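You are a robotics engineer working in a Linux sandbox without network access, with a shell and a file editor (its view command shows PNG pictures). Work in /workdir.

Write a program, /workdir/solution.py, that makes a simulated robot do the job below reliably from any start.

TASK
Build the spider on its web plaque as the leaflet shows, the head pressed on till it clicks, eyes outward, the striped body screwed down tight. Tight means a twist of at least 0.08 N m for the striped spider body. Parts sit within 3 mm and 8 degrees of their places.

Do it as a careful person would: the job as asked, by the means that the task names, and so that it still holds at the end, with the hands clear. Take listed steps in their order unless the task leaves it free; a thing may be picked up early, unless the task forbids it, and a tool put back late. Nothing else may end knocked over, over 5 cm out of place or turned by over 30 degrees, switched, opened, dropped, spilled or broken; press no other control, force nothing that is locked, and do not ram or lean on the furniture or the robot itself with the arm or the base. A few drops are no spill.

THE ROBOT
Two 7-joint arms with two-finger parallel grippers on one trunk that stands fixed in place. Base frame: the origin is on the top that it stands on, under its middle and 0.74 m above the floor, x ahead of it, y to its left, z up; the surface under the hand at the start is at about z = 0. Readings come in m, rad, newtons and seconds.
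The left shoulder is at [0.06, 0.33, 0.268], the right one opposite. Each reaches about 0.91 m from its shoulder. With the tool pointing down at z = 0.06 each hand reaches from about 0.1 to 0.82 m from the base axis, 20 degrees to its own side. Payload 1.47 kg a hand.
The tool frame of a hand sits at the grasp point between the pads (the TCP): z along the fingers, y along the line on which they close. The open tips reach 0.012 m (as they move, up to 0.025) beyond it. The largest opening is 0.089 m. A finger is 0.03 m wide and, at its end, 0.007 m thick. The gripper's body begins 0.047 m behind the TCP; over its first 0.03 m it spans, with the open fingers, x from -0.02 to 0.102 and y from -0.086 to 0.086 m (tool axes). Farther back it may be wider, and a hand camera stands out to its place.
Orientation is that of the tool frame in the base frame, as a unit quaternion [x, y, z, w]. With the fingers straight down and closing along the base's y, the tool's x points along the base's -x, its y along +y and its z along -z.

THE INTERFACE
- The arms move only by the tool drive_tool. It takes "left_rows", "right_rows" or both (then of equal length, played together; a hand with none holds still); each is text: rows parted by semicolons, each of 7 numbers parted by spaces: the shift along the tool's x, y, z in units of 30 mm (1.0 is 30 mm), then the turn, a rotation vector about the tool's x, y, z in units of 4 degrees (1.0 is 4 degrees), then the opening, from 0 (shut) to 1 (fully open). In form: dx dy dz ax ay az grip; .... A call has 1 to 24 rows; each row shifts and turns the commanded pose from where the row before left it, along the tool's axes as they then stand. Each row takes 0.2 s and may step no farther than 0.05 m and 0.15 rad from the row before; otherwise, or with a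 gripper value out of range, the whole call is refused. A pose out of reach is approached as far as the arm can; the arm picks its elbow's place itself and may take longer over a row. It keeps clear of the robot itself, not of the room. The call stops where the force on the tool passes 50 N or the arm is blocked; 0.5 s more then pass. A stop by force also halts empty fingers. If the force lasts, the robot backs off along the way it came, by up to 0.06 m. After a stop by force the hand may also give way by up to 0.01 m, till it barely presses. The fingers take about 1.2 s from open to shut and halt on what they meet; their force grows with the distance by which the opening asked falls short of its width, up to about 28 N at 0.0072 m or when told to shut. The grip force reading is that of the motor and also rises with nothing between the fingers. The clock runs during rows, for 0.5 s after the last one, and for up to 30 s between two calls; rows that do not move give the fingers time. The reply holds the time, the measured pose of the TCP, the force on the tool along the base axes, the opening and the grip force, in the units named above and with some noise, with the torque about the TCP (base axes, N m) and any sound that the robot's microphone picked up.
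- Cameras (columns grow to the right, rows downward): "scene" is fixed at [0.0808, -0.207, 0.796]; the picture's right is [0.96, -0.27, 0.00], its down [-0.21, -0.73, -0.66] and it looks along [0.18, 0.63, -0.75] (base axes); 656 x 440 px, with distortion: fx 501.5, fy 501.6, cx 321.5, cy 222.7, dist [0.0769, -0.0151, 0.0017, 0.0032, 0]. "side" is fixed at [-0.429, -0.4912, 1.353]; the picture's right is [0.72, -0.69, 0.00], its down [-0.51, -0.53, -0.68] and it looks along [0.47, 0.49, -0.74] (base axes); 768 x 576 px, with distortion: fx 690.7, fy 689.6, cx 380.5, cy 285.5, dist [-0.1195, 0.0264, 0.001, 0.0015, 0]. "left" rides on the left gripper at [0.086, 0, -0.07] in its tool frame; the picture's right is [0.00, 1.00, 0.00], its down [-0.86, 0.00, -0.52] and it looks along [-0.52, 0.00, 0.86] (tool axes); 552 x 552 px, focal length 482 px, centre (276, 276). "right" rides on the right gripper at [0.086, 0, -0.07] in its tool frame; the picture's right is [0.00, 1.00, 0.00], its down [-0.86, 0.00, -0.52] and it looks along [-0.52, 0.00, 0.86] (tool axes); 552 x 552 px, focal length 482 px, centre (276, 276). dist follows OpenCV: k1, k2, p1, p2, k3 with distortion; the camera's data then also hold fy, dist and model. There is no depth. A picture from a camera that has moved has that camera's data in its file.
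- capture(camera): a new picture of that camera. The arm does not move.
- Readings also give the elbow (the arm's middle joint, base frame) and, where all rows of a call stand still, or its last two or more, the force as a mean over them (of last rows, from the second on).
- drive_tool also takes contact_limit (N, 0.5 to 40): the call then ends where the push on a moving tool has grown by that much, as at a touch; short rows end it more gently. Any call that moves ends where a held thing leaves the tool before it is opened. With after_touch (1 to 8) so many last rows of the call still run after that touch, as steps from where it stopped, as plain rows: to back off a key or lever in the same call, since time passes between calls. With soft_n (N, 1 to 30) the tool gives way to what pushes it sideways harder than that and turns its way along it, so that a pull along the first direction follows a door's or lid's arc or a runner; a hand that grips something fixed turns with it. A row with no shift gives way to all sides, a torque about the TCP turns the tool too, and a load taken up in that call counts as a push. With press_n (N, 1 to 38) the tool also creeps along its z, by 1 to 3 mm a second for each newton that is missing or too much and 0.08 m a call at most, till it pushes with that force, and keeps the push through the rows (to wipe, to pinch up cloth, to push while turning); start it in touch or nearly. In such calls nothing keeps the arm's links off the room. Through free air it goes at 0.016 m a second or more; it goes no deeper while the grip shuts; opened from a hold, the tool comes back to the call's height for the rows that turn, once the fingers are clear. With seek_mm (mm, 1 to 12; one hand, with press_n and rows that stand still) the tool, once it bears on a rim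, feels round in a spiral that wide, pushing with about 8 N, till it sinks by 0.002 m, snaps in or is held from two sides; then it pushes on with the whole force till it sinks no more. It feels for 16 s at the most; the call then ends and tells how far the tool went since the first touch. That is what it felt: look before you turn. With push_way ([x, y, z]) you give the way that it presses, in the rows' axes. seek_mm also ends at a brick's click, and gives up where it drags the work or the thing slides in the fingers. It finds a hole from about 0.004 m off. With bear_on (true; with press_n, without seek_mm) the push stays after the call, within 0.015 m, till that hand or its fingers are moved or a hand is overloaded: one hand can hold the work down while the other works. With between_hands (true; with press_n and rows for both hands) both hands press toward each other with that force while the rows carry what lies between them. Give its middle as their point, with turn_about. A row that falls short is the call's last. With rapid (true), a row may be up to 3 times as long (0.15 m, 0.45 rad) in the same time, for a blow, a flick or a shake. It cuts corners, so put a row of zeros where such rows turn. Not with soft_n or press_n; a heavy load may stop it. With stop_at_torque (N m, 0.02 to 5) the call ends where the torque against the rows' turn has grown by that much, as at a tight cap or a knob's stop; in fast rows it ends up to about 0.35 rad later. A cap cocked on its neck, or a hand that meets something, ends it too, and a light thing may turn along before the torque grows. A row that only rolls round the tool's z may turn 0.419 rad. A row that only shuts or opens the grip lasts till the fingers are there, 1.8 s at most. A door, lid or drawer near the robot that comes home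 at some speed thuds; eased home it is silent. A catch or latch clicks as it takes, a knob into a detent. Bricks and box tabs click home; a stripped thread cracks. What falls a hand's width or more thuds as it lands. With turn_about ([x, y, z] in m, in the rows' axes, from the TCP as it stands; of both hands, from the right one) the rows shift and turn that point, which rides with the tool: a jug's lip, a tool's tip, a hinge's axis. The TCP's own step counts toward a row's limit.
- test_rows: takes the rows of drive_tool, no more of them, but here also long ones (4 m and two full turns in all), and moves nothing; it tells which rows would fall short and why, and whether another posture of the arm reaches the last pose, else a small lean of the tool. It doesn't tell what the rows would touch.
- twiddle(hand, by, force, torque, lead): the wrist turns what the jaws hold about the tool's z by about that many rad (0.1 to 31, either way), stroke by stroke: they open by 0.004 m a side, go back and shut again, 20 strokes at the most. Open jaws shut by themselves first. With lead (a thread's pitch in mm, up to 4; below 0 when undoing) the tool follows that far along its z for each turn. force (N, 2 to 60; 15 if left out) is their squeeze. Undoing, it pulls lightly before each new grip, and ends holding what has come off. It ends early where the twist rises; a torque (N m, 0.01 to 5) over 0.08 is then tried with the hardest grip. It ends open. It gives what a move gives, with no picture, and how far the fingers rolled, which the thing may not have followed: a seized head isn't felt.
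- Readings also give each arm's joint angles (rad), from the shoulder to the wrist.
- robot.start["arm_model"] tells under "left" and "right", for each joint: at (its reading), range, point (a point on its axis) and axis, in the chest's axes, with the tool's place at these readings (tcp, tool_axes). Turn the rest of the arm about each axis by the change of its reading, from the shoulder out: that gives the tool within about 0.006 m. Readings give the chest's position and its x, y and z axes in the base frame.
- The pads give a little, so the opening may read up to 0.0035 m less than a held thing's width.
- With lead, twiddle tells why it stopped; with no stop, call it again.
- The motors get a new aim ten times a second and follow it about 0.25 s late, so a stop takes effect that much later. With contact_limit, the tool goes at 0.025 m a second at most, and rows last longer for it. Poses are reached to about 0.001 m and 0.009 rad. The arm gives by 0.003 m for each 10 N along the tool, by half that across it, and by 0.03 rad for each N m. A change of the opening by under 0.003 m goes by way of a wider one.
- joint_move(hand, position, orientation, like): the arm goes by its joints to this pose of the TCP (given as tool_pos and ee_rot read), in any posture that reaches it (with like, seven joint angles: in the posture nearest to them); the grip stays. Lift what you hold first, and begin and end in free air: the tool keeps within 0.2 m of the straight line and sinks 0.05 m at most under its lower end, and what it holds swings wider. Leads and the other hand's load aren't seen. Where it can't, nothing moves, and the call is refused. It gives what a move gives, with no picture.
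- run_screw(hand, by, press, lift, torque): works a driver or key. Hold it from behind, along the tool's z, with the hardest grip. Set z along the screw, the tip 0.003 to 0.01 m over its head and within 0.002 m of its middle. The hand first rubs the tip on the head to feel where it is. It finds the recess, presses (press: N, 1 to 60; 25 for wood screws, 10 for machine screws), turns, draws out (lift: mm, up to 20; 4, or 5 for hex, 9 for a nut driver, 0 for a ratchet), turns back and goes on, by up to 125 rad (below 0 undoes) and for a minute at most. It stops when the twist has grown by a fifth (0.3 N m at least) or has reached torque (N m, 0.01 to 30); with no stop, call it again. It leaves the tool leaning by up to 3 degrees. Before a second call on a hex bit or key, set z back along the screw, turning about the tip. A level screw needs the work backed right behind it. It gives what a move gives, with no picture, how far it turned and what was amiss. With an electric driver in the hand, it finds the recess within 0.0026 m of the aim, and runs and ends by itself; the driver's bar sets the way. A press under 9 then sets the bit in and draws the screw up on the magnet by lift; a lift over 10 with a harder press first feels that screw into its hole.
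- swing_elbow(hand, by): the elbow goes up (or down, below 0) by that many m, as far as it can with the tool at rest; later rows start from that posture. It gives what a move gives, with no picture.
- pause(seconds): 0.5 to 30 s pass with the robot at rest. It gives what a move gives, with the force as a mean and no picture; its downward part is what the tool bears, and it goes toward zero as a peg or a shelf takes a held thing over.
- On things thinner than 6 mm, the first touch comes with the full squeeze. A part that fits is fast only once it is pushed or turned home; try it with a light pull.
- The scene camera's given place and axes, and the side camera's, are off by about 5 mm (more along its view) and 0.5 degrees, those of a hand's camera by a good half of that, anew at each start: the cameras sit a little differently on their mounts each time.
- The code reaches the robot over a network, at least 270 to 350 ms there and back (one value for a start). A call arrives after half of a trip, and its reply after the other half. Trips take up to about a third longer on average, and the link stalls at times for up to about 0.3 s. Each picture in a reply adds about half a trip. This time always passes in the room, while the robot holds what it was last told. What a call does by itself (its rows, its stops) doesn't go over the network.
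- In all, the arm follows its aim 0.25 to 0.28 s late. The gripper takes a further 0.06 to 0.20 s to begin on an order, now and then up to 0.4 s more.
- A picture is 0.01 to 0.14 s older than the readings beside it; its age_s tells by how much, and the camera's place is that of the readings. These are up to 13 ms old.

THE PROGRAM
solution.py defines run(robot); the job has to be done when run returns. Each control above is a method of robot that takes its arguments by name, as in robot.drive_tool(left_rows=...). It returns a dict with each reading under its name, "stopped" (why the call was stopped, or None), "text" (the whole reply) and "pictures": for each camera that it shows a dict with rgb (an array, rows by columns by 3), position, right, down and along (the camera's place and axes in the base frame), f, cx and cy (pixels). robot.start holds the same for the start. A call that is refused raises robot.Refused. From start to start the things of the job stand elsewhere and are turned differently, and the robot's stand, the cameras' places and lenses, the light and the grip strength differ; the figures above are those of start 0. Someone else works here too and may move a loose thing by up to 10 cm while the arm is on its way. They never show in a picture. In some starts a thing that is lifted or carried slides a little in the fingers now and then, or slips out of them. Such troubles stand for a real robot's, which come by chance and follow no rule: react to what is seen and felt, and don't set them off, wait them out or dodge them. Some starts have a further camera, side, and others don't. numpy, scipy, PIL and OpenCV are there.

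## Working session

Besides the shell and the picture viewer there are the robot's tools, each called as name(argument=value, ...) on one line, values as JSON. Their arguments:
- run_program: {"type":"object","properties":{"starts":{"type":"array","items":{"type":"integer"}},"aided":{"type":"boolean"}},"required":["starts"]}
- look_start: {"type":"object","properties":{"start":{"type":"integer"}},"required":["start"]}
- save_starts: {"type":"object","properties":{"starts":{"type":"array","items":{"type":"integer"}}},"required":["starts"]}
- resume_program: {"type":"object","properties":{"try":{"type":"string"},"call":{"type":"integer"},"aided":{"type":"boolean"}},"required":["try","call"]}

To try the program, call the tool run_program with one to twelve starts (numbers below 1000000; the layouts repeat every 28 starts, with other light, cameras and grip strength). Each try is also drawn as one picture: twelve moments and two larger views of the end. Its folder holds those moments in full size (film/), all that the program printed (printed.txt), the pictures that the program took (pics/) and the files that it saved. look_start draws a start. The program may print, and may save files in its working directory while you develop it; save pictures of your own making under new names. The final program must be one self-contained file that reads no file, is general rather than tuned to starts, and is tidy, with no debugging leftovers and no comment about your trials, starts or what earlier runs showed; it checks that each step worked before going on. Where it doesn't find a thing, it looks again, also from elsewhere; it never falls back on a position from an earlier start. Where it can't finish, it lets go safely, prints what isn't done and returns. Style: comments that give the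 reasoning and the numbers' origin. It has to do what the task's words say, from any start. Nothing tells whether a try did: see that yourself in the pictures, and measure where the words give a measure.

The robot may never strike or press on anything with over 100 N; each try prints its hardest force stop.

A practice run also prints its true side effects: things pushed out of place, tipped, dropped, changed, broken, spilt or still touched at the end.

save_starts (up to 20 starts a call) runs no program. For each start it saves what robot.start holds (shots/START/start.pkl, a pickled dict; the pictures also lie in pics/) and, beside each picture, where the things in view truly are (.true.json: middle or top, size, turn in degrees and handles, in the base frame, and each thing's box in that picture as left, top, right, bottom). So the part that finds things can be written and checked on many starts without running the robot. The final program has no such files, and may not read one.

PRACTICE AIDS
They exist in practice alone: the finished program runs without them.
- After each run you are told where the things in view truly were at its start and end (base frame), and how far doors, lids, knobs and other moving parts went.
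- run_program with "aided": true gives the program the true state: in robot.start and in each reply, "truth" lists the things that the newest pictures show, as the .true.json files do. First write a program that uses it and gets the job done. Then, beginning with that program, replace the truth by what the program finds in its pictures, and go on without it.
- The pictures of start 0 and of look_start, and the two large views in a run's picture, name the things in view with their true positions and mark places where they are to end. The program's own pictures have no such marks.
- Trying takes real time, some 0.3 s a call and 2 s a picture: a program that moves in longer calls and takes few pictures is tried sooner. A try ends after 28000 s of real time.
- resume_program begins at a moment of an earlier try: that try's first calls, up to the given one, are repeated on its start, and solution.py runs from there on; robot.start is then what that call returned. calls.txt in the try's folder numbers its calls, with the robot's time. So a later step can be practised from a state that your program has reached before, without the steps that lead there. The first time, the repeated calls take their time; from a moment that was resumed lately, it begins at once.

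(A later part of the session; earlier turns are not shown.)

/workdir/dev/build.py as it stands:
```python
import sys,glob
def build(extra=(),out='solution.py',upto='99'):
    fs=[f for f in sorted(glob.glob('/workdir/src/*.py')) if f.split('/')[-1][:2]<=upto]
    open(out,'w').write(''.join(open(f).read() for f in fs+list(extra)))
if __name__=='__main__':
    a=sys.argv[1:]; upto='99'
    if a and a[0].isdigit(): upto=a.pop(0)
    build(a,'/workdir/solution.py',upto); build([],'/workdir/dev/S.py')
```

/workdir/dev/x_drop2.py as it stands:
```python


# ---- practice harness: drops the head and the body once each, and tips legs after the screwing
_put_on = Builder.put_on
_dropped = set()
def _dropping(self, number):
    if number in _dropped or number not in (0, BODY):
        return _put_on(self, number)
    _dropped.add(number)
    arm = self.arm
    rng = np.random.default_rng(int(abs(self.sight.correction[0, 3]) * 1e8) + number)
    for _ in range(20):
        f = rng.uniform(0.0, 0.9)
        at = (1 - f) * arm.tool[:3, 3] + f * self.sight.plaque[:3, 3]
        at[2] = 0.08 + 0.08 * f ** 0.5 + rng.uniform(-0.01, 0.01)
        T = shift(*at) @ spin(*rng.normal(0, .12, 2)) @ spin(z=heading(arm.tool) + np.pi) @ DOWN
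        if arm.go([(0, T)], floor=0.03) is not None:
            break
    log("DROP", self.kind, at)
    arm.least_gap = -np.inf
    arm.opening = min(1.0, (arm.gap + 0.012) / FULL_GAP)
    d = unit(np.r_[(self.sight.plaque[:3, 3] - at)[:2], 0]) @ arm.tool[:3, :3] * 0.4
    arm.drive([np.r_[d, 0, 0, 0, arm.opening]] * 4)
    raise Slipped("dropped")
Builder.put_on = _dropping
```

```bash
cd /workdir && cat src/00_head.py src/01_log.py; cat src/20_arm.py
```

```text
"""Build the toy spider on its web plaque.

All lengths are in metres and all angles in radians unless a name says otherwise.  A pose is a 4 x 4 matrix.
"""
from contextlib import suppress
from itertools import islice, product

import cv2
import numpy as np
from scipy import ndimage
from scipy.optimize import least_squares
from scipy.spatial import ConvexHull
from scipy.spatial.transform import Rotation

MM = 0.001
DEG = np.pi / 180


class Setback(Exception):
    """A step did not work; it may work when tried afresh."""


class Slipped(Setback):
    """What the fingers held is gone."""


class Trouble(Exception):
    """The job cannot go on."""


def unit(v):
    v = np.asarray(v, float)
    return v / np.maximum(np.linalg.norm(v, axis=-1, keepdims=True), 1e-12)


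def wrap(angle):
    return (angle + np.pi) % (2 * np.pi) - np.pi


def pose(position=(0, 0, 0), turn=(0, 0, 0)):
    """The pose with this position and this rotation vector."""
    T = np.eye(4)
    T[:3, :3] = Rotation.from_rotvec(turn).as_matrix()
    T[:3, 3] = position
    return T


def shift(x=0.0, y=0.0, z=0.0):
    return pose((x, y, z))


def spin(x=0.0, y=0.0, z=0.0):
    return pose(turn=(x, y, z))


def inverse(T):
    out = np.eye(4)
    out[:3, :3] = T[:3, :3].T
    out[:3, 3] = -T[:3, :3].T @ T[:3, 3]
    return out


def apply(T, points):
    return np.asarray(points) @ T[:3, :3].T + T[:3, 3]


def turn_of(T):
    return Rotation.from_matrix(T[:3, :3]).as_rotvec()


def gap_between(A, B):
    """Distance and angle between two poses."""
    D = inverse(A) @ B
    return np.linalg.norm(D[:3, 3]), np.linalg.norm(turn_of(D))


def heading(T):
    return np.arctan2(T[1, 0], T[0, 0])


def lean(T):
    """Angle between a pose's z axis and the vertical."""
    return np.arccos(np.clip(T[2, 2], -1, 1))


def upright(x, y, z, yaw):
    return pose((x, y, z), (0, 0, yaw))


# Fingers straight down, the camera on the -x side and looking toward +x.
DOWN = spin(y=np.pi)


import pickle, time as _time
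np.set_printoptions(precision=3, suppress=True, linewidth=200)
_T0 = _time.time()
_N = [0]
def six(T): return np.r_[T[:3, 3] * 1000, turn_of(T) / DEG].round(1)
def log(*words, **data):
    with open("log.txt", "a") as f:
        if data:
            view = data.get("view")
            if view is not None:
                data["view"] = dict(picture=view.picture, gap=view.gap, correction=inverse(view.given) @ view.camera)
            with open("data.pkl", "ab") as g:
                pickle.dump((words[0], data), g)
            words = (f"[{_N[0]}]",) + words
            _N[0] += 1
        print(f"{_time.time() - _T0:5.0f}", *[round(w, 3) if isinstance(w, float) else w for w in words], file=f)
def log_reply(reply, arm):
    extra = [l for l in reply["text"].splitlines() if not l.startswith(("time", "left_", "right_", "chest", "left joints allow", "right joints allow", "head pan"))]
    if extra or reply["stopped"]:
        log("  reply", reply["time"], reply["stopped"], "|".join(extra)[:330], arm.tool[:3, 3], arm.force, arm.gap, arm.q.round(2))


# ---------------------------------------------------------------------------------------------------------------
# Moving an arm
# ---------------------------------------------------------------------------------------------------------------

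FULL_GAP = 0.089
ROW_SHIFT, ROW_TURN = 0.03, 4 * DEG
# The hand camera as given: it looks 31 degrees off the fingers.  Its x is the picture's right, its z the view.
CAMERA_MOUNT = shift(0.086, 0, -0.07) @ spin(y=-np.arctan2(0.517, 0.856)) @ spin(z=np.pi / 2)
# Joint moves do not end with the wrist (joint 6) nearly straight, nor pass through straight with a thing in the hand.
BENT = 0.22
# Nothing on the table stands higher than this, but for the spider's body once it is on.
TRAVEL_FLOOR = 0.05


def strain(q):
    """How much each posture is to be shunned: joints near their ends, twisted links, a wrist that is bent backward."""
    q = np.atleast_2d(q)
    twist, bend = np.abs(q[:, 2]), q[:, 5]
    return (4 * np.maximum(0.35 - joint_room(q), 0) + 0.5 * np.abs(q[:, 4]) + 0.3 * twist
            + 3 * np.maximum(twist - 1, 0) + 4 * np.maximum(0.5 - np.abs(bend), 0) + 2.0 * (bend < 0))


class Arm:
    """One arm: plans its way round the room by joint moves, and makes short straight moves by rows."""

    def __init__(self, robot, hand, room):
        self.robot, self.hand, self.room = robot, hand, room
        self.chain = Chain(hand)
        self.other = None                 # the other Arm
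        self.reading = robot.start
        self.halted = False               # whether the last call was stopped or fell short
        self.bias = np.zeros(3)           # where the hand camera's data put the tool, less where its reading does
        self.aim = self.tool              # rows go on from the commanded pose, which may be some mm off the measured
        self.opening = 1.0
        self.load = NOTHING      # what it holds, as spheres in the tool frame
        self.least_gap = -np.inf          # with the fingers nearer than this, the load is gone
        self.trail = []                   # the postures from which the last joint moves began
        self.random = np.random.default_rng(0)

    def read(self, name):
        return self.reading[f"{self.hand}_{name}"]

    @property
    def q(self):
        return np.array(self.read("joint angles"))

    @property
    def tool(self):
        return pose(self.read("tool_pos") + self.bias, Rotation.from_quat(self.read("ee_rot")).as_rotvec())

    def anchor(self, seen):
        """Take the tool to be where the latest picture has it: the two differ by about 1 mm, as the posture has it."""
        change = seen[:3, 3] - self.tool[:3, 3]
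        self.bias = self.bias + change
        self.aim = shift(*change) @ self.aim

    @property
    def gap(self):
        return self.read("finger_gap")

    @property
    def force(self):
        return np.array(self.read("force"))

    def slack(self, q, gap=None, margin=10 * MM, things=None, load=None, floor=0.0):
        """For each posture, how much clearance is left over; below zero it comes too near to something.

        The hand needs `margin`.  The links need 22 mm from the room: their shapes are only known to about 10 mm, and
        a joint move leaves the elbow about as far from where it was asked to be.
        """
        q = np.atleast_2d(q)
        if len(q) > 300:
            return np.concatenate([self.slack(q[i:i + 300], gap, margin, things, load, floor)
                                   for i in range(0, len(q), 300)])
        things = self.room.things if things is None else things
        in_hand = np.vstack([hand_spheres(self.gap if gap is None else gap), self.load if load is None else load])
        centres, radii, link = self.chain.spheres(q, in_hand)

        def of(*links):
            chosen = np.isin(link, links)
            return centres[:, chosen], radii[chosen]

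        theirs, their_radii, _ = self.other.chain.spheres(self.other.q, hand_spheres(self.other.gap))
        robot = np.vstack([self.room.mast, np.c_[theirs[0], their_radii]])
        own = SELF_MARGIN + max(0.6 * margin, 1.5 * MM)
        left = [self.room.distance(*of(7), floor) - margin, self.room.distance(*of(6), 0.07) - max(margin, 8 * MM),
                self.room.distance(*of(2, 3, 4, 5), 0.07) - 22 * MM,
                nearest(*of(2, 3, 4, 5, 6, 7), robot[:, :3], robot[:, 3]) - 20 * MM,
                nearest(*of(6, 7), *of(0, 1, 2)) - own, nearest(*of(5), *of(0, 1, 2)) - own - 12 * MM,
                nearest(*of(7), *of(3, 4, 5)) - own - 8 * MM, 0.3 * (joint_room(q) - 0.06)]
        if len(things):
            left.append(nearest(*of(7), things[:, :3], things[:, 3]) - margin)
        return np.min(left, 0)

    def _may_end(self, q):
        """Whether joint moves from here can end in each of these postures.

        The robot keeps to the posture that it is given only with the elbow high, and with joints 1 and 3 out of line.
        """
        tilt, twist, bend = q[..., 1], np.abs(q[..., 2]), q[..., 5]
        kept = (tilt > 0.25 * twist - 0.95) & (tilt < 1.3 - 0.25 * twist) & ((np.abs(tilt) > 0.07) | (twist < 0.7))
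        return kept & (np.abs(bend) > BENT) & ((bend * self.q[5] > 0) | (len(self.load) == 0))

    def _clear(self, a, b, ends, **how):
        """Whether the straight way in joint space is clear.  Near the way's two ends the hand may be closer to things."""
        way = np.linspace(a, b, int(np.abs(b - a).max() / 0.025) + 2)
        need = np.zeros(len(way))
        for end, spare in ends:
            need = np.minimum(need, spare + 0.03 * np.abs(way - end).max(1))
        coarse = slice(None, None, 6)
        return np.all(self.slack(way[coarse], **how) >= need[coarse]) and np.all(self.slack(way, **how) >= need)

    def route(self, goal, **how):
        """Postures to pass on the way to the goal (two trees grown toward each other), or None."""
        start = self.q
        ends = [(q, min(self.slack(q, **how)[0], 0) - MM) for q in (start, goal)]
        if self._clear(start, goal, ends, **how):
            return [goal]
        trees = [[[start]], [[goal]]]
        # The likeliest ways out are to rise from either end, and to go back the way the arm came.
        hints = [[], []]
        for end, height in product((0, 1), (0.05, 0.1, 0.16)):
            raised = self.chain.follow(trees[end][0][0], shift(z=height) @ self.chain.tool(trees[end][0][0]))
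            hints[end] += [] if raised is None else [raised[-1]]
        hints[0] += self.trail[::-1]
        for attempt in range(500):
            here, there = trees[attempt % 2], trees[1 - attempt % 2]
            if hints[attempt % 2]:
                sample, stride = hints[attempt % 2].pop(0), np.inf
            else:
                sample = start + (goal - start) * self.random.random() + self.random.normal(0, 0.25 + attempt / 200, 7)
                stride = 0.9
            branch = min(here, key=lambda b: np.linalg.norm(b[-1] - sample))
            step = sample - branch[-1]
            new = branch[-1] + step * min(1, stride / (np.linalg.norm(step) + 1e-9))
            if not self._may_end(new) or self.slack(new, **how)[0] < 0 or not self._clear(branch[-1], new, ends, **how):
                continue
            here.append(branch + [new])
            for twig in sorted(there, key=lambda b: np.linalg.norm(b[-1] - new))[:2]:
                if self._clear(new, twig[-1], ends, **how):
                    way = here[-1] + twig[::-1]
                    return self._shortened(way if attempt % 2 == 0 else way[::-1], ends, **how)
        return None

    def _shortened(self, way, ends, **how):
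        out, i = [], 0
        while i < len(way) - 1:
            i = next(j for j in range(len(way) - 1, i, -1) if j == i + 1 or self._clear(way[i], way[j], ends, **how))
            out.append(way[i])
        return out

    def _pieces(self, a, b):
        """Cut a stretch up till joint_move takes it.

        The tool may stray 0.2 m from the line and sink 0.05 m, and what it holds has to turn by about the shortest way.
        """
        way = np.linspace(a, b, 13)
        tools = [self.chain.tool(q) for q in way]
        at = np.array([T[:3, 3] for T in tools])
        stray = np.linalg.norm(at - np.linspace(at[0], at[-1], 13), axis=1).max()
        swing = gap_between(tools[0] @ pose(turn=turn_of(inverse(tools[0]) @ tools[-1]) / 2), tools[6])[1]
        if stray < 0.13 and at[:, 2].min() > min(at[0, 2], at[-1, 2]) - 0.035 and (swing < 0.3 or len(self.load) == 0):
            return [b]
        cut = min(way[2:-2], key=lambda q: np.linalg.norm(2 * q - a - b) + 100 * max(BENT - abs(q[5]), 0)
                  + 10 * (not self._may_end(q)))
        return self._pieces(a, cut) + self._pieces(cut, b)

    def _joint_move(self, q):
        T = self.chain.tool(q)
        self._note(self.robot.joint_move(hand=self.hand, position=T[:3, 3].tolist(), like=q.tolist(),
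                                         orientation=Rotation.from_matrix(T[:3, :3]).as_quat().tolist()),
                   shift(*self.bias) @ T)

    def _stride(self, q, floor):
        """One joint move.  Close to the column the robot refuses these, but rows along the same way may do."""
        start = self.q
        self.trail = self.trail[-9:] + [start]
        try:
            self._joint_move(q)
        except self.robot.Refused:
            way, at = np.linspace(self.q, q, int(np.abs(q - self.q).max() / 0.4) + 2)[1:], self.q
            stations = [shift(*self.bias) @ self.chain.tool(w) for w in way]
            for T in stations:
                at = at if at is None else self.clear_to(T, at, margin=3 * MM, floor=floor - 0.012)
            log("refused", self.q, q.round(2), self.slack(q), "rows:", at)
            return at is not None and all(self.move(T) for T in stations) and gap_between(self.tool, T)[0] < 0.01
        if self.reading["stopped"]:       # it has met something: go back a little the way it came
            with suppress(self.robot.Refused):
                self._joint_move(self.q + (start - self.q) * min(1, 0.25 / (np.abs(start - self.q).max() + 1e-6)))
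            raise Setback("the arm met something on its way")
        return not self.halted

    def travel(self, goal, floor=TRAVEL_FLOOR):
        """Bring the tool to where this posture has it.  False if there is no clear way or the robot does not take it."""
        for _ in range(3):
            way = self.route(goal, margin=12 * MM, floor=floor)
            if way is None:
                log("no route", self.q, goal.round(2))
                return False
            stops = [q for a, b in zip([self.q] + way, way) for q in self._pieces(a, b)]
            for q in stops:
                if not self._stride(q, floor):
                    return False
                if q is not stops[-1] and np.abs(self.q - q).max() > 0.15:
                    log("other posture", self.q, q.round(2))
                    break                 # the robot took another posture, so the rest of the way is planned anew
            else:
                return True
        return False

    def options(self, poses, lead=lambda q, T: q, **how):
        """Clear postures for any of these poses, the easiest first and unlike each other, as (posture, pose) pairs.

        Each pose comes with a cost, or with two: for a wrist that is bent forward and one that is bent backward.
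        `lead` gives for each posture the one from which it is to be approached, or None if there is none.
        """
        sets = [self.chain.postures(shift(*-self.bias) @ T) for _, T in poses]
        q, which = np.vstack(sets + [np.zeros((0, 7))]), np.repeat(np.arange(len(sets)), [len(s) for s in sets])
        cost = np.linalg.norm((q - self.q) * [1, 1, .7, 1, .7, .7, .25], axis=1) + strain(q)
        cost += np.array([np.broadcast_to(extra, 2) for extra, _ in poses]).reshape(-1, 2)[which, (q[:, 5] < 0) * 1]
        cost[~self._may_end(q)] = np.inf
        order = np.argsort(cost)[:np.isfinite(cost).sum()]
        tried = []
        for first in range(0, len(order), 120):
            batch = order[first:first + 120]
            slack = self.slack(q[batch], **how)
            for i in batch[slack >= 0][np.argsort((cost[batch] + 80 * np.maximum(0.012 - slack, 0))[slack >= 0])]:
                if len(tried) == 40:
                    return
                if all(np.abs(q[i] - other).max() > apart for other, apart in tried):
                    start = lead(q[i], poses[which[i]][1])
                    tried.append((q[i], 0.12 if start is None else 0.4))
                    if start is not None:
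                        yield start, poses[which[i]][1]

    def go(self, poses, floor=TRAVEL_FLOOR):
        """Go to whichever of these (cost, pose) pairs is easiest.  Returns the pose, or None."""
        ways = islice(self.options(poses, margin=12 * MM, floor=floor), 6)
        return next((T for q, T in ways if self.travel(q, floor)), None)

    def clear_to(self, T, q=None, spare=0.0, **how):
        """The posture at T if the rows from the posture q (or from here) to T are clear, else None."""
        way = self.chain.follow(self.q if q is None else q, shift(*-self.bias) @ T)
        return way[-1] if way is not None and self.slack(way, **how).min() >= -spare else None

    def ways_in(self, poses, around, **how):
        """Ways to work at one of these (cost, pose) pairs, the easiest first.

        `around` gives for a pose those from which the hand comes and to which it leaves by rows.  Each way is the
        posture at the first of these, and the pose.
        """
        def lead(q, T):
            first, *others = around(T)
            start = self.clear_to(first, q, **how)
            usable = start is not None and start[5] * q[5] > 0 and self._may_end(start)
            return start if usable and all(self.clear_to(other, q, **how) is not None for other in others) else None

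        poses = sorted(poses, key=lambda p: np.min(p[0] + np.array([0, 2])))
        for first in range(0, len(poses), 12):
            yield from islice(self.options(poses[first:first + 12], lead, **how), 4)

    def enter(self, poses, around, **how):
        """Go to where one of these ways begins.  Gives its pose, or None."""
        ways = islice(self.ways_in(poses, around, **how), 6)
        return next((T for q, T in ways if self.travel(q) and self.clear_to(T, spare=4 * MM, **how) is not None), None)

    def _note(self, reply, aim=None):
        self.reading = reply
        self.halted = bool(reply["stopped"]) or "out of reach" in reply["text"]
        self.aim = self.tool if aim is None or self.halted else aim
        log_reply(reply, self)  # log
        if self.gap < self.least_gap:
            raise Slipped("it slipped out of the fingers")
        return reply

    def rows(self, T, step=0.03, turn=0.12):
        D = inverse(self.aim) @ T
        count = int(max(np.linalg.norm(D[:3, 3]) / step, np.linalg.norm(turn_of(D)) / turn, 0.01) - 1e-6) + 1
        count = min(count, 22)
        part = turn_of(D) / count
        return [np.r_[spin(*(part * k))[:3, :3].T @ D[:3, 3] / count / ROW_SHIFT, part / ROW_TURN, self.opening]
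                for k in range(count)]

    def _text(self, rows):
        return {f"{self.hand}_rows": "; ".join(" ".join(f"{v:.5f}" for v in row) for row in rows)}

    def drive(self, rows, aim=None, **how):
        return self._note(self.robot.drive_tool(**self._text(rows), **how), aim)

    def still(self, count=1):
        return [np.r_[np.zeros(6), self.opening]] * count

    def move(self, T, step=0.03, **how):
        """Straight to T.  True if nothing stopped it."""
        self.drive(self.rows(T, step), T, **how)
        return not self.halted

    def settle(self, T, within=0.6 * MM, tries=2):
        """Bring the measured pose onto T.  The joints move in steps of 0.1 degrees, so it can take a few nudges."""
        for attempt in range(tries):
            error = T @ inverse(self.tool)
            miss = T[:3, 3] - self.tool[:3, 3]
            if np.linalg.norm(miss * [1, 1, 0.4]) < within and np.linalg.norm(turn_of(error)) < 0.5 * DEG:
                return True
            gain = 1.0 if attempt == 0 else 0.7
            aim = spin(*(gain * turn_of(error))) @ self.aim
            aim[:3, 3] = self.aim[:3, 3] + gain * miss
            if not self.move(aim):
                break
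        return False

    def grip(self, gap):
        self.opening = float(np.clip(gap / FULL_GAP, 0, 1))
        return self.drive(self.still(), self.aim)
```

```bash
cd /workdir && python3 dev/build.py 99 dev/x_drop2.py && tail -3 solution.py
```

```text
    arm.drive([np.r_[d, 0, 0, 0, arm.opening]] * 4)
    raise Slipped("dropped")
Builder.put_on = _dropping
```

run_program(starts=[140,142,147,153,155,158,161,163])

```text
start 140: the program ran to its end; ended at 825 s after 352 calls; force stops 0; side effects: none; picture: runs/033_start140/film.png
truly, at the start (base frame, m): web plaque middle [0.353, 0.33, 0.02], turned -86.0 degrees; long spider leg middle [0.482, 0.324, 0.021], turned -105.0 degrees; long spider leg middle [0.386, 0.577, 0.021], turned 167.0 degrees; long spider leg middle [0.295, 0.582, 0.021], turned -111.0 degrees; short spider leg middle [0.356, 0.052, 0.019], turned 77.0 degrees; short spider leg middle [0.216, 0.235, 0.019], turned 92.0 degrees; short spider leg middle [0.174, 0.352, 0.019], turned -37.0 degrees; short spider leg middle [0.363, 0.158, 0.023], turned 113.0 degrees; spider head middle [0.458, 0.562, 0.014], turned -79.0 degrees; striped spider body middle [0.459, 0.098, 0.021], turned 93.0 degrees; flat skeleton foot middle [0.41, -0.07, 0.006], turned -93.0 degrees; long leg holder middle [0.29, 0.484, 0.007], turned 90.0 degrees; upper arm bone middle [0.41, -0.125, 0.006], turned -97.0 degrees; spider leaflet middle [0.621, 0.343, 0.133], turned -90.0 degrees; shin bone middle [0.33, -0.07, 0.006], turned -76.0 degrees; flat skeleton hand middle [0.33, -0.125, 0.006], turned -96.0 degrees
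truly, at the end (base frame, m): web plaque middle [0.356, 0.332, 0.02], turned -87.0 degrees; long spider leg middle [0.319, 0.295, 0.029], turned -134.0 degrees; long spider leg middle [0.315, 0.366, 0.029], turned 141.0 degrees; long spider leg middle [0.403, 0.309, 0.029], turned -27.0 degrees; long spider leg middle [0.4, 0.361, 0.029], turned 32.0 degrees; short spider leg middle [0.372, 0.376, 0.027], turned 70.0 degrees; short spider leg middle [0.348, 0.286, 0.027], turned -99.0 degrees; short spider leg middle [0.344, 0.377, 0.027], turned 105.0 degrees; short spider leg middle [0.377, 0.291, 0.027], turned -63.0 degrees; spider head middle [0.308, 0.33, 0.022], turned -87.0 degrees; striped spider body middle [0.356, 0.332, 0.051], turned 37.0 degrees; short leg holder middle [0.32, 0.165, 0.007], turned -90.0 degrees; long leg holder middle [0.29, 0.484, 0.007], turned 90.0 degrees; spider leaflet middle [0.621, 0.343, 0.133], turned -90.0 degrees; coffin plaque middle [0.34, -0.26, 0.01], turned -90.0 degrees; skeleton leaflet middle [0.609, -0.31, 0.133], turned -90.0 degrees
The spider is built and its body is tight.

start 142: the program ran to its end; ended at 1362 s after 566 calls; force stops 0; side effects: none; picture: runs/033_start142/film.png
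truly, at the start (base frame, m): web plaque middle [0.323, 0.295, 0.02], turned -87.0 degrees; long spider leg middle [0.324, 0.504, 0.023], turned 99.0 degrees; long spider leg middle [0.283, 0.59, 0.021], turned -9.0 degrees; long spider leg middle [0.435, 0.542, 0.021], turned 132.0 degrees; short spider leg middle [0.254, 0.007, 0.019], turned -15.0 degrees; short spider leg middle [0.177, 0.263, 0.019], turned 153.0 degrees; short spider leg middle [0.433, 0.14, 0.019], turned -159.0 degrees; short spider leg middle [0.456, 0.388, 0.019], turned 60.0 degrees; spider head middle [0.157, 0.422, 0.014], turned -51.0 degrees; striped spider body middle [0.443, 0.032, 0.021], turned -83.0 degrees; short leg holder middle [0.29, 0.136, 0.007], turned -90.0 degrees; long leg holder middle [0.312, 0.459, 0.007], turned 90.0 degrees; flat skeleton foot middle [0.41, -0.07, 0.006], turned -93.0 degrees; shin bone middle [0.33, -0.07, 0.006], turned -76.0 degrees; spider leaflet middle [0.604, 0.376, 0.133], turned -94.0 degrees; forearm bone middle [0.245, -0.07, 0.006], turned -77.0 degrees
truly, at the end (base frame, m): web plaque middle [0.326, 0.295, 0.02], turned -88.0 degrees; long spider leg middle [0.289, 0.258, 0.029], turned -135.0 degrees; long spider leg middle [0.371, 0.324, 0.029], turned 32.0 degrees; long spider leg middle [0.373, 0.271, 0.029], turned -28.0 degrees; long spider leg middle [0.285, 0.329, 0.029], turned 140.0 degrees; short spider leg middle [0.344, 0.339, 0.027], turned 68.0 degrees; short spider leg middle [0.319, 0.25, 0.027], turned -99.0 degrees; short spider leg middle [0.347, 0.254, 0.027], turned -63.0 degrees; short spider leg middle [0.315, 0.34, 0.027], turned 104.0 degrees; spider head middle [0.278, 0.293, 0.022], turned -88.0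 degrees; striped spider body middle [0.326, 0.295, 0.051], turned 139.0 degrees; short leg holder middle [0.29, 0.136, 0.007], turned -90.0 degrees; long leg holder middle [0.312, 0.459, 0.007], turned 90.0 degrees; spider leaflet middle [0.604, 0.376, 0.133], turned -94.0 degrees; coffin plaque middle [0.34, -0.26, 0.01], turned -90.0 degrees; shin bone middle [0.33, -0.07, 0.006], turned -76.0 degrees
The spider is built and its body is tight.

start 147: the program ran to its end; ended at 1255 s after 511 calls; force stops 0; side effects: none; picture: runs/033_start147/film.png
truly, at the start (base frame, m): web plaque middle [0.323, 0.299, 0.02], turned -77.0 degrees; long spider leg middle [0.528, 0.562, 0.021], turned 85.0 degrees; long spider leg middle [0.313, 0.502, 0.023], turned 71.0 degrees; long spider leg middle [0.456, 0.306, 0.021], turned 91.0 degrees; short spider leg middle [0.139, 0.224, 0.019], turned 160.0 degrees; short spider leg middle [0.463, 0.453, 0.019], turned 136.0 degrees; short spider leg middle [0.12, 0.052, 0.019], turned 124.0 degrees; short spider leg middle [0.384, 0.024, 0.019], turned 81.0 degrees; spider head middle [0.407, 0.507, 0.014], turned 172.0 degrees; striped spider body middle [0.433, 0.125, 0.021], turned 81.0 degrees; flat skeleton foot middle [0.41, -0.07, 0.006], turned -93.0 degrees; upper arm bone middle [0.41, -0.125, 0.006], turned -97.0 degrees; shin bone middle [0.33, -0.07, 0.006], turned -76.0 degrees; flat skeleton hand middle [0.33, -0.125, 0.006], turned -96.0 degrees; long leg holder middle [0.294, 0.476, 0.007], turned 90.0 degrees; short leg holder middle [0.29, 0.136, 0.007], turned -90.0 degrees
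truly, at the end (base frame, m): web plaque middle [0.327, 0.297, 0.02], turned -78.0 degrees; long spider leg middle [0.281, 0.324, 0.029], turned 151.0 degrees; long spider leg middle [0.378, 0.281, 0.029], turned -18.0 degrees; long spider leg middle [0.367, 0.333, 0.029], turned 42.0 degrees; long spider leg middle [0.296, 0.255, 0.029], turned -126.0 degrees; short spider leg middle [0.327, 0.251, 0.027], turned -90.0 degrees; short spider leg middle [0.309, 0.339, 0.027], turned 114.0 degrees; short spider leg middle [0.337, 0.343, 0.027], turned 78.0 degrees; short spider leg middle [0.355, 0.26, 0.027], turned -54.0 degrees; spider head middle [0.28, 0.287, 0.022], turned -78.0 degrees; striped spider body middle [0.327, 0.297, 0.051], turned 132.0 degrees; short leg holder middle [0.29, 0.136, 0.007], turned -90.0 degrees; long leg holder middle [0.294, 0.476, 0.007], turned 90.0 degrees; spider leaflet middle [0.622, 0.288, 0.133], turned -90.0 degrees; coffin plaque middle [0.34, -0.26, 0.01], turned -90.0 degrees; shin bone middle [0.33, -0.07, 0.006], turned -76.0 degrees
The spider is built and its body is tight.

start 153: the program ran to its end; ended at 1162 s after 474 calls; force stops 0; side effects: none; picture: runs/033_start153/film.png
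truly, at the start (base frame, m): web plaque middle [0.327, 0.397, 0.02], turned -96.0 degrees; long spider leg middle [0.292, 0.697, 0.021], turned 11.0 degrees; long spider leg middle [0.221, 0.56, 0.023], turned -115.0 degrees; long spider leg middle [0.463, 0.559, 0.021], turned -22.0 degrees; long spider leg middle [0.131, 0.525, 0.021], turned -42.0 degrees; short spider leg middle [0.185, 0.462, 0.019], turned -17.0 degrees; short spider leg middle [0.237, 0.187, 0.023], turned 151.0 degrees; short spider leg middle [0.172, 0.35, 0.019], turned -96.0 degrees; short spider leg middle [0.417, 0.177, 0.019], turned -98.0 degrees; spider head middle [0.471, 0.639, 0.014], turned 93.0 degrees; striped spider body middle [0.452, 0.25, 0.021], turned 175.0 degrees; flat skeleton foot middle [0.41, 0.03, 0.006], turned -93.0 degrees; upper arm bone middle [0.41, -0.025, 0.006], turned -97.0 degrees; skeleton leaflet middle [0.609, -0.21, 0.133], turned -90.0 degrees; shin bone middle [0.33, 0.03, 0.006], turned -76.0 degrees; flat skeleton hand middle [0.33, -0.025, 0.006], turned -96.0 degrees
truly, at the end (base frame, m): web plaque middle [0.329, 0.397, 0.02], turned -95.0 degrees; long spider leg middle [0.293, 0.436, 0.029], turned 133.0 degrees; long spider leg middle [0.373, 0.367, 0.029], turned -34.0 degrees; long spider leg middle [0.287, 0.365, 0.029], turned -143.0 degrees; long spider leg middle [0.377, 0.42, 0.029], turned 26.0 degrees; short spider leg middle [0.316, 0.353, 0.027], turned -107.0 degrees; short spider leg middle [0.352, 0.438, 0.027], turned 61.0 degrees; short spider leg middle [0.345, 0.353, 0.027], turned -69.0 degrees; short spider leg middle [0.324, 0.443, 0.027], turned 97.0 degrees; spider head middle [0.282, 0.401, 0.022], turned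 -95.0 degrees; striped spider body middle [0.329, 0.397, 0.051], turned -25.0 degrees; short leg holder middle [0.231, 0.225, 0.007], turned -99.0 degrees; long leg holder middle [0.29, 0.584, 0.007], turned 90.0 degrees; spider leaflet middle [0.618, 0.44, 0.133], turned -89.0 degrees; coffin plaque middle [0.34, -0.16, 0.01], turned -90.0 degrees; shin bone middle [0.33, 0.03, 0.006], turned -76.0 degrees
The spider is built and its body is tight.

start 155: the program ran to its end; ended at 1265 s after 547 calls; force stops 0; side effects: none; picture: runs/033_start155/film.png
truly, at the start (base frame, m): web plaque middle [0.274, 0.263, 0.02], turned -94.0 degrees; long spider leg middle [0.08, 0.157, 0.021], turned -159.0 degrees; long spider leg middle [0.33, 0.491, 0.023], turned 98.0 degrees; long spider leg middle [0.07, 0.418, 0.021], turned -18.0 degrees; long spider leg middle [0.422, 0.492, 0.021], turned 88.0 degrees; short spider leg middle [0.247, -0.012, 0.019], turned 12.0 degrees; short spider leg middle [0.496, 0.037, 0.019], turned -26.0 degrees; short spider leg middle [0.331, -0.032, 0.019], turned -127.0 degrees; short spider leg middle [0.076, 0.221, 0.019], turned -38.0 degrees; spider head middle [0.414, 0.308, 0.014], turned -26.0 degrees; striped spider body middle [0.401, 0.111, 0.021], turned -131.0 degrees; short leg holder middle [0.24, 0.086, 0.007], turned -90.0 degrees; long leg holder middle [0.255, 0.486, 0.007], turned 88.0 degrees; flat skeleton foot middle [0.36, -0.12, 0.006], turned -93.0 degrees; shin bone middle [0.28, -0.12, 0.006], turned -76.0 degrees; spider leaflet middle [0.565, 0.319, 0.133], turned -91.0 degrees
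truly, at the end (base frame, m): web plaque middle [0.237, 0.338, 0.02], turned -95.0 degrees; long spider leg middle [0.285, 0.36, 0.029], turned 25.0 degrees; long spider leg middle [0.195, 0.306, 0.029], turned -143.0 degrees; long spider leg middle [0.281, 0.309, 0.029], turned -32.0 degrees; long spider leg middle [0.201, 0.377, 0.029], turned 132.0 degrees; short spider leg middle [0.224, 0.293, 0.027], turned -106.0 degrees; short spider leg middle [0.232, 0.384, 0.027], turned 97.0 degrees; short spider leg middle [0.253, 0.294, 0.027], turned -69.0 degrees; short spider leg middle [0.259, 0.379, 0.027], turned 61.0 degrees; spider head middle [0.189, 0.342, 0.022], turned -94.0 degrees; striped spider body middle [0.237, 0.338, 0.051], turned -113.0 degrees; long leg holder middle [0.255, 0.486, 0.007], turned 88.0 degrees; short leg holder middle [0.24, 0.086, 0.007], turned -90.0 degrees; spider leaflet middle [0.565, 0.319, 0.133], turned -91.0 degrees; coffin plaque middle [0.289, -0.31, 0.01], turned -90.0 degrees; skeleton leaflet middle [0.536, -0.388, 0.133], turned -85.0 degrees
The spider is built and its body is tight.

start 158: the program ran to its end; ended at 988 s after 401 calls; force stops 0; side effects: none; picture: runs/033_start158/film.png
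truly, at the start (base frame, m): web plaque middle [0.33, 0.21, 0.02], turned -90.0 degrees; long spider leg middle [0.165, 0.084, 0.021], turned 4.0 degrees; long spider leg middle [0.445, 0.362, 0.021], turned -133.0 degrees; long spider leg middle [0.199, 0.275, 0.021], turned 59.0 degrees; long spider leg middle [0.302, 0.436, 0.023], turned 104.0 degrees; short spider leg middle [0.437, 0.038, 0.019], turned 27.0 degrees; short spider leg middle [0.188, 0.145, 0.019], turned -35.0 degrees; short spider leg middle [0.086, 0.201, 0.019], turned 108.0 degrees; short spider leg middle [0.448, 0.144, 0.019], turned 87.0 degrees; spider head middle [0.478, 0.428, 0.014], turned 137.0 degrees; striped spider body middle [0.361, -0.065, 0.021], turned -35.0 degrees; long leg holder middle [0.275, 0.379, 0.007], turned 86.0 degrees; spider leaflet middle [0.597, 0.165, 0.133], turned -89.0 degrees; short leg holder middle [0.29, 0.036, 0.007], turned -90.0 degrees; flat skeleton foot middle [0.41, -0.17, 0.006], turned -93.0 degrees; shin bone middle [0.33, -0.17, 0.006], turned -76.0 degrees
truly, at the end (base frame, m): web plaque middle [0.332, 0.207, 0.02], turned -90.0 degrees; long spider leg middle [0.293, 0.242, 0.029], turned 138.0 degrees; long spider leg middle [0.293, 0.171, 0.029], turned -138.0 degrees; long spider leg middle [0.378, 0.181, 0.029], turned -30.0 degrees; long spider leg middle [0.379, 0.234, 0.029], turned 31.0 degrees; short spider leg middle [0.322, 0.253, 0.027], turned 103.0 degrees; short spider leg middle [0.324, 0.162, 0.027], turned -102.0 degrees; short spider leg middle [0.351, 0.25, 0.027], turned 67.0 degrees; short spider leg middle [0.352, 0.165, 0.027], turned -66.0 degrees; spider head middle [0.285, 0.207, 0.022], turned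 -90.0 degrees; striped spider body middle [0.332, 0.207, 0.051], turned 12.0 degrees; short leg holder middle [0.29, 0.036, 0.007], turned -90.0 degrees; long leg holder middle [0.275, 0.379, 0.007], turned 86.0 degrees; spider leaflet middle [0.597, 0.165, 0.133], turned -89.0 degrees; coffin plaque middle [0.34, -0.36, 0.01], turned -90.0 degrees; flat skeleton hand middle [0.33, -0.225, 0.006], turned -96.0 degrees
The spider is built and its body is tight.

start 161: the program ran to its end; ended at 1013 s after 428 calls; force stops 0; side effects: none; picture: runs/033_start161/film.png
truly, at the start (base frame, m): web plaque middle [0.33, 0.21, 0.02], turned -90.0 degrees; long spider leg middle [0.37, 0.391, 0.023], turned 77.0 degrees; long spider leg middle [0.47, 0.125, 0.021], turned 53.0 degrees; long spider leg middle [0.42, 0.47, 0.021], turned -26.0 degrees; long spider leg middle [0.193, 0.334, 0.021], turned -103.0 degrees; short spider leg middle [0.176, 0.184, 0.019], turned 96.0 degrees; short spider leg middle [0.11, 0.214, 0.019], turned 90.0 degrees; short spider leg middle [0.394, 0.061, 0.019], turned 150.0 degrees; short spider leg middle [0.149, 0.06, 0.019], turned -179.0 degrees; spider head middle [0.255, 0.459, 0.014], turned -144.0 degrees; striped spider body middle [0.427, -0.064, 0.021], turned 88.0 degrees; long leg holder middle [0.312, 0.368, 0.007], turned 85.0 degrees; short leg holder middle [0.29, 0.036, 0.007], turned -90.0 degrees; spider leaflet middle [0.617, 0.202, 0.133], turned -89.0 degrees; flat skeleton foot middle [0.41, -0.17, 0.006], turned -93.0 degrees; shin bone middle [0.33, -0.17, 0.006], turned -76.0 degrees
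truly, at the end (base frame, m): web plaque middle [0.338, 0.179, 0.02], turned -91.0 degrees; long spider leg middle [0.299, 0.215, 0.029], turned 137.0 degrees; long spider leg middle [0.298, 0.144, 0.029], turned -139.0 degrees; long spider leg middle [0.384, 0.205, 0.029], turned 29.0 degrees; long spider leg middle [0.383, 0.152, 0.029], turned -31.0 degrees; short spider leg middle [0.327, 0.134, 0.027], turned -103.0 degrees; short spider leg middle [0.357, 0.221, 0.027], turned 66.0 degrees; short spider leg middle [0.356, 0.137, 0.027], turned -68.0 degrees; short spider leg middle [0.329, 0.224, 0.027], turned 101.0 degrees; spider head middle [0.29, 0.18, 0.022], turned -91.0 degrees; striped spider body middle [0.338, 0.179, 0.051], turned -76.0 degrees; short leg holder middle [0.29, 0.036, 0.007], turned -90.0 degrees; long leg holder middle [0.312, 0.368, 0.007], turned 85.0 degrees; spider leaflet middle [0.617, 0.202, 0.133], turned -89.0 degrees; coffin plaque middle [0.34, -0.36, 0.01], turned -90.0 degrees; flat skeleton hand middle [0.33, -0.225, 0.006], turned -96.0 degrees
The spider is built and its body is tight.

start 163: the program ran to its end; ended at 212 s after 83 calls; force stops 0; side effects: none; picture: runs/033_start163/film.png
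truly, at the start (base frame, m): web plaque middle [0.328, 0.475, 0.02], turned 177.0 degrees; long spider leg middle [0.326, 0.703, 0.023], turned 73.0 degrees; long spider leg middle [0.131, 0.637, 0.021], turned -45.0 degrees; long spider leg middle [0.424, 0.698, 0.021], turned 140.0 degrees; long spider leg middle [0.17, 0.456, 0.021], turned -70.0 degrees; short spider leg middle [0.128, 0.541, 0.019], turned 92.0 degrees; short spider leg middle [0.465, 0.498, 0.019], turned 99.0 degrees; short spider leg middle [0.154, 0.25, 0.019], turned -2.0 degrees; short spider leg middle [0.262, 0.214, 0.019], turned 162.0 degrees; spider head middle [0.474, 0.632, 0.014], turned -142.0 degrees; striped spider body middle [0.419, 0.248, 0.021], turned -90.0 degrees; flat skeleton foot middle [0.41, 0.08, 0.006], turned -93.0 degrees; upper arm bone middle [0.41, 0.025, 0.006], turned -97.0 degrees; shin bone middle [0.33, 0.08, 0.006], turned -76.0 degrees; flat skeleton hand middle [0.33, 0.025, 0.006], turned -96.0 degrees; forearm bone middle [0.245, 0.08, 0.006], turned -77.0 degrees
truly, at the end (base frame, m): web plaque middle [0.353, 0.43, 0.02], turned 178.0 degrees; long spider leg middle [0.326, 0.703, 0.023], turned 73.0 degrees; long spider leg middle [0.131, 0.637, 0.021], turned -45.0 degrees; long spider leg middle [0.424, 0.698, 0.021], turned 140.0 degrees; long spider leg middle [0.17, 0.456, 0.021], turned -70.0 degrees; short spider leg middle [0.128, 0.541, 0.019], turned 92.0 degrees; short spider leg middle [0.465, 0.498, 0.019], turned 99.0 degrees; short spider leg middle [0.154, 0.25, 0.019], turned -2.0 degrees; short spider leg middle [0.262, 0.214, 0.019], turned 162.0 degrees; spider head middle [0.35, 0.175, 0.014], turned 88.0 degrees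; striped spider body middle [0.419, 0.248, 0.021], turned -90.0 degrees; shin bone middle [0.33, 0.08, 0.006], turned -76.0 degrees; flat skeleton foot middle [0.41, 0.08, 0.006], turned -93.0 degrees; forearm bone middle [0.245, 0.08, 0.006], turned -77.0 degrees; short leg holder middle [0.29, 0.286, 0.007], turned -90.0 degrees; flat skeleton hand middle [0.33, 0.025, 0.006], turned -96.0 degrees
Not done: too much went wrong.  Not in place: head, short leg, short leg, short leg, short leg, long leg, long leg, long leg, long leg, body.  The body is not tight.
```

```bash
cd /workdir; for r in runs/033_*; do echo "== $r" $(grep -E "SETBACK|SLIPPED|refused|no route|other posture|straightened|pressed home|locate False" $r/log.txt | sed 's/  */ /g; s/\[.*//' | cut -c1-60 | tr '\n' ';' | cut -c1-900); done; cut -c1-260 runs/033_start163/log.txt | head -90
```

```text
== runs/033_start140 115 SLIPPED head ; 942 SLIPPED body ;
== runs/033_start142 171 SLIPPED head ; 293 SETBACK the fingers missed it; 1013 other posture ; 1617 SLIPPED body ;
== runs/033_start147 93 SLIPPED head ; 1329 SLIPPED body ;
== runs/033_start153 106 SLIPPED head ; 383 SETBACK it cannot be brought to its place when held so; 706 SETBACK it is not where it was; 941 SLIPPED long ; 1208 SLIPPED body ;
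== runs/033_start155 99 SLIPPED head ; 360 SETBACK it cannot be brought to its place when held so; 517 SETBACK it cannot be brought to its place when held so; 700 SETBACK it cannot be brought to its place when held so; 1204 SLIPPED body ;
== runs/033_start158 86 SLIPPED head ; 693 refused ; 696 other posture ; 900 SLIPPED body ;
== runs/033_start161 82 SLIPPED head ; 442 SETBACK the fingers do not get to it; 1109 SLIPPED body ; 1201 other posture ;
== runs/033_start163 104 SLIPPED head ; 349 SETBACK there is no room to put it down; 352 SETBACK there is no room to put it down; 352 SETBACK there is no room to put it down; 352 SETBACK there is no room to put it down; 352 SETBACK there is no room to put it down; 352 SETBACK there is no room to put it down; 352 SETBACK there is no room to put it down; 352 SETBACK there is no room to put it down; 352 SETBACK there is no room to put it down; 352 SETBACK there is no room to put it down; 352 SETBACK there is no room to put it down; 352 SETBACK there is no room to put it down; 352 SETBACK there is no room to put it down; 352 SETBACK there is no room to put it down; 352 SETBACK there is no room to put it down; 352 SETBACK there is no room to put it down; 353 SETBACK there is no room to put it down; 353 SETBACK there is no room to put it down; 353 SETBACK there is no room to put it down; 353 SETBACK there is no r
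    2 room 0.788 [array([524., 444.,   0.,   0.,   0.,  -1.]), array([ 512., -160.,    0.,    0.,    0.,    0.])]
   27 [0] calibrated [ 0.1 -0.3 -4.8  0.1 -0.   1. ] [328.7 475.3   0.    0.    0.   26.5] 0.171
   34 [1] notice [('long', 0.97, 132, 636, 35), ('short', 0.93, 465, 498, 30), ('long', 0.92, 170, 455, 35), ('long', 0.92, 425, 698, 35), ('short', 0.91, 128, 543, 30), ('long', 0.89, 328, 704, 36), ('head', 0.87, 474, 631, 13)]
   39 [2] notice [('short', 0.96, 260, 214, 30), ('long', 0.95, 171, 457, 35), ('short', 0.93, 465, 498, 30), ('head', 0.87, 474, 631, 13), ('head', 0.31, 161, 475, 13)]
   55 [3] notice [('short', 0.96, 260, 214, 30), ('short', 0.91, 128, 543, 30), ('short', 0.88, 466, 500, 30), ('head', 0.48, 137, 640, 13), ('head', 0.35, 274, 210, 13)]
   65 [4] notice [('long', 0.95, 171, 457, 35), ('short', 0.94, 261, 214, 30), ('short', 0.88, 156, 251, 30), ('body', 0.83, 421, 248, 20), ('head', 0.5, 129, 544, 13), ('head', 0.35, 136, 248, 13)]
   66 room 0.792 [array([520., 440.,   0.,   0.,   0.,   0.]), array([ 512., -160.,    0.,    0.,    0.,    0.])]
   76 [5] notice [('short', 1.0, 465, 501, 30), ('head', 0.93, 474, 633, 13), ('long', 0.92, 425, 698, 35)]
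   91 [6] fetch head [474.  633.1   0.    0.1   0.2 126.6] cost [0.068 3.927] slant 0.156 grasp [   2.    0.   30. -180.    0.    0.] q [-0.599  0.346 -0.04   2.051  0.021  0.752  1.555] change [-0.1  0.1  0.   0.  -0.   0.4] 0.884
   96 shut 0.028 [-0.1 -0.5 -0.3  0.1 -0.2  0.1] [ 0.   0.2 -0.2]
  102 DROP head [0.374 0.527 0.149]
  104   reply 60.3 None heard: thud [0.342 0.492 0.149] [-0.1 -0.7 -0.1] 0.041 [-0.57 -0.29  0.04  2.56  0.03  1.    1.66]
  104 SLIPPED head [0.342 0.492 0.149]
  115 [7] notice [('long', 0.95, 171, 457, 35), ('body', 0.83, 421, 248, 20), ('head', 0.81, 362, 524, 15)]
  123 [8] track [-0.2  0.2  0.  -0.   0.   0. ] 0.917
  129 [9] notice [('short', 0.91, 128, 543, 30), ('head', 0.81, 362, 524, 15), ('head', 0.5, 129, 544, 13)]
  136 [10] track [ 0.4  0.  -0.4 -0.  -0.1 -0. ] 0.923
  139 [11] notice [('short', 1.0, 465, 501, 30), ('head', 0.55, 358, 521, 14)]
  147 [12] track [ 0.1  0.3 -0.   0.   0.   0. ] 0.919
  153 [13] notice [('short', 1.0, 465, 501, 30), ('head', 0.85, 362, 525, 17)]
  160 anyhow [370.8 532.1  19.9 -82.5 -87.4 112.8] 92.588 0.529
  173 [14] fetch head [370.8 532.1  19.9 -82.5 -87.4 112.8] cost [12.338 12.338] slant 3.486 grasp [ -6.8 -15.2  12.5 -90.7 -52.4 -90.7] q [ 1.307  0.473 -1.855  2.641  0.771  0.744  2.588] change [ 0.2 -0.8 -0.4  0.1  0.6 -0. ] 0.868
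  178 shut 0.027 [ 0.6  0.5  0.2  0.1 -0.1  0.3] [-0.4 -0.2 -0.9]
  205 [15] hold head [ 0.979 -2.405 -0.174 -0.196 -2.595  4.909] 0.679 0.027
  212   reply 123.7 stopped in row 7 (left hand): the force on the tool changed by as much as was asked; the commanded pose now lies on the row's line, as far along as the tool got stopped in row 7 (left hand): the force on the tool changed by as much as was a
  212 set down head [418.9 600.2   6.2 -28.1  26.4 -16.4] [ 2.  -0.3 -1.5 -0.  -0.   0. ] [-1.2 -0.1  0.9]
  241 [16] notice [('short', 1.0, 465, 501, 30), ('long', 0.92, 425, 698, 35), ('short', 0.91, 128, 543, 30), ('head', 0.73, 450, 622, 15), ('head', 0.6, 425, 605, 18), ('head', 0.5, 129, 544, 13)]
  257 [17] notice [('short', 1.0, 465, 501, 30), ('head', 0.67, 449, 622, 15)]
  268 [18] notice [('short', 0.94, 465, 500, 30), ('long', 0.94, 424, 700, 35), ('head', 0.81, 449, 623, 15), ('head', 0.5, 129, 544, 13), ('head', 0.48, 137, 640, 13), ('head', 0.38, 334, 716, 13), ('long', 0.31, 214, 595, 35)]
  278 [19] notice [('long', 0.87, 424, 700, 35), ('head', 0.78, 449, 622, 15), ('head', 0.38, 334, 716, 13), ('long', 0.31, 214, 595, 35)]
  295 [20] notice [('long', 0.97, 424, 700, 35), ('long', 0.89, 328, 704, 36), ('head', 0.89, 449, 622, 15), ('head', 0.38, 334, 716, 13)]
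  301 anyhow [ 445.4  619.    25.5 -110.3  109.8   -2.5] 155.573 0.705
  322 [21] fetch head [ 445.4  619.    25.5 -110.3  109.8   -2.5] cost [29.599 29.599] slant 21.366 grasp [  -4.2  -10.7    0.1  -46.7  -27.  -112.7] q [-0.466  0.599 -0.152  1.635 -0.009  1.278 -0.04 ] change [-0.1  0.  -0.4  1.7  0.6 -0.1] 0.905
  327 shut 0.027 [ 0.3 -0.5  0.5  0.2 -0.3  0. ] [ 0.2 -0.4  0.6]
  349 [22] hold head [ 0.685 -2.417 -0.14  -3.965 -0.325 -2.4  ] 0.757 0.027
  349 SETBACK there is no room to put it down
  352 SETBACK there is no room to put it down
  352 SETBACK there is no room to put it down
  352 SETBACK there is no room to put it down
  352 SETBACK there is no room to put it down
  352 SETBACK there is no room to put it down
  352 SETBACK there is no room to put it down
  352 SETBACK there is no room to put it down
  352 SETBACK there is no room to put it down
  352 SETBACK there is no room to put it down
  352 SETBACK there is no room to put it down
  352 SETBACK there is no room to put it down
  352 SETBACK there is no room to put it down
  352 SETBACK there is no room to put it down
  352 SETBACK there is no room to put it down
  352 SETBACK there is no room to put it down
  353 SETBACK there is no room to put it down
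  353 SETBACK there is no room to put it down
  353 SETBACK there is no room to put it down
  353 SETBACK there is no room to put it down
  353 SETBACK there is no room to put it down
  353 SETBACK there is no room to put it down
  353 SETBACK there is no room to put it down
  353 SETBACK there is no room to put it down
  353 SETBACK there is no room to put it down
  353 SETBACK there is no room to put it down
  353 SETBACK there is no room to put it down
  353 SETBACK there is no room to put it down
  353 SETBACK there is no room to put it down
  353 SETBACK there is no room to put it down
  353 SETBACK there is no room to put it down
  354 SETBACK there is no room to put it down
  354 SETBACK there is no room to put it down
  354 SETBACK there is no room to put it down
  354 SETBACK there is no room to put it down
  354 SETBACK there is no room to put it down
  354 SETBACK there is no room to put it down
  354 SETBACK there is no room to put it down
  354 SETBACK there is no room to put it down
  354 SETBACK there is no room to put it down
  354 SETBACK there is no room to put it down
  354 SETBACK there is no room to put it down
  354 SETBACK there is no room to put it down
  354 SETBACK there is no room to put it down
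  354 SETBACK there is no room to put it down
  354 SETBACK there is no room to put it down
  354 SETBACK there is no room to put it down
  355 SETBACK there is no room to put it down
  355 SETBACK there is no room to put it down
  355 SETBACK there is no room to put it down
  355 SETBACK there is no room to put it down
  355 SETBACK there is no room to put it down
  355 SETBACK there is no room to put it down
  355 SETBACK there is no room to put it down
  355 SETBACK there is no room to put it down
```

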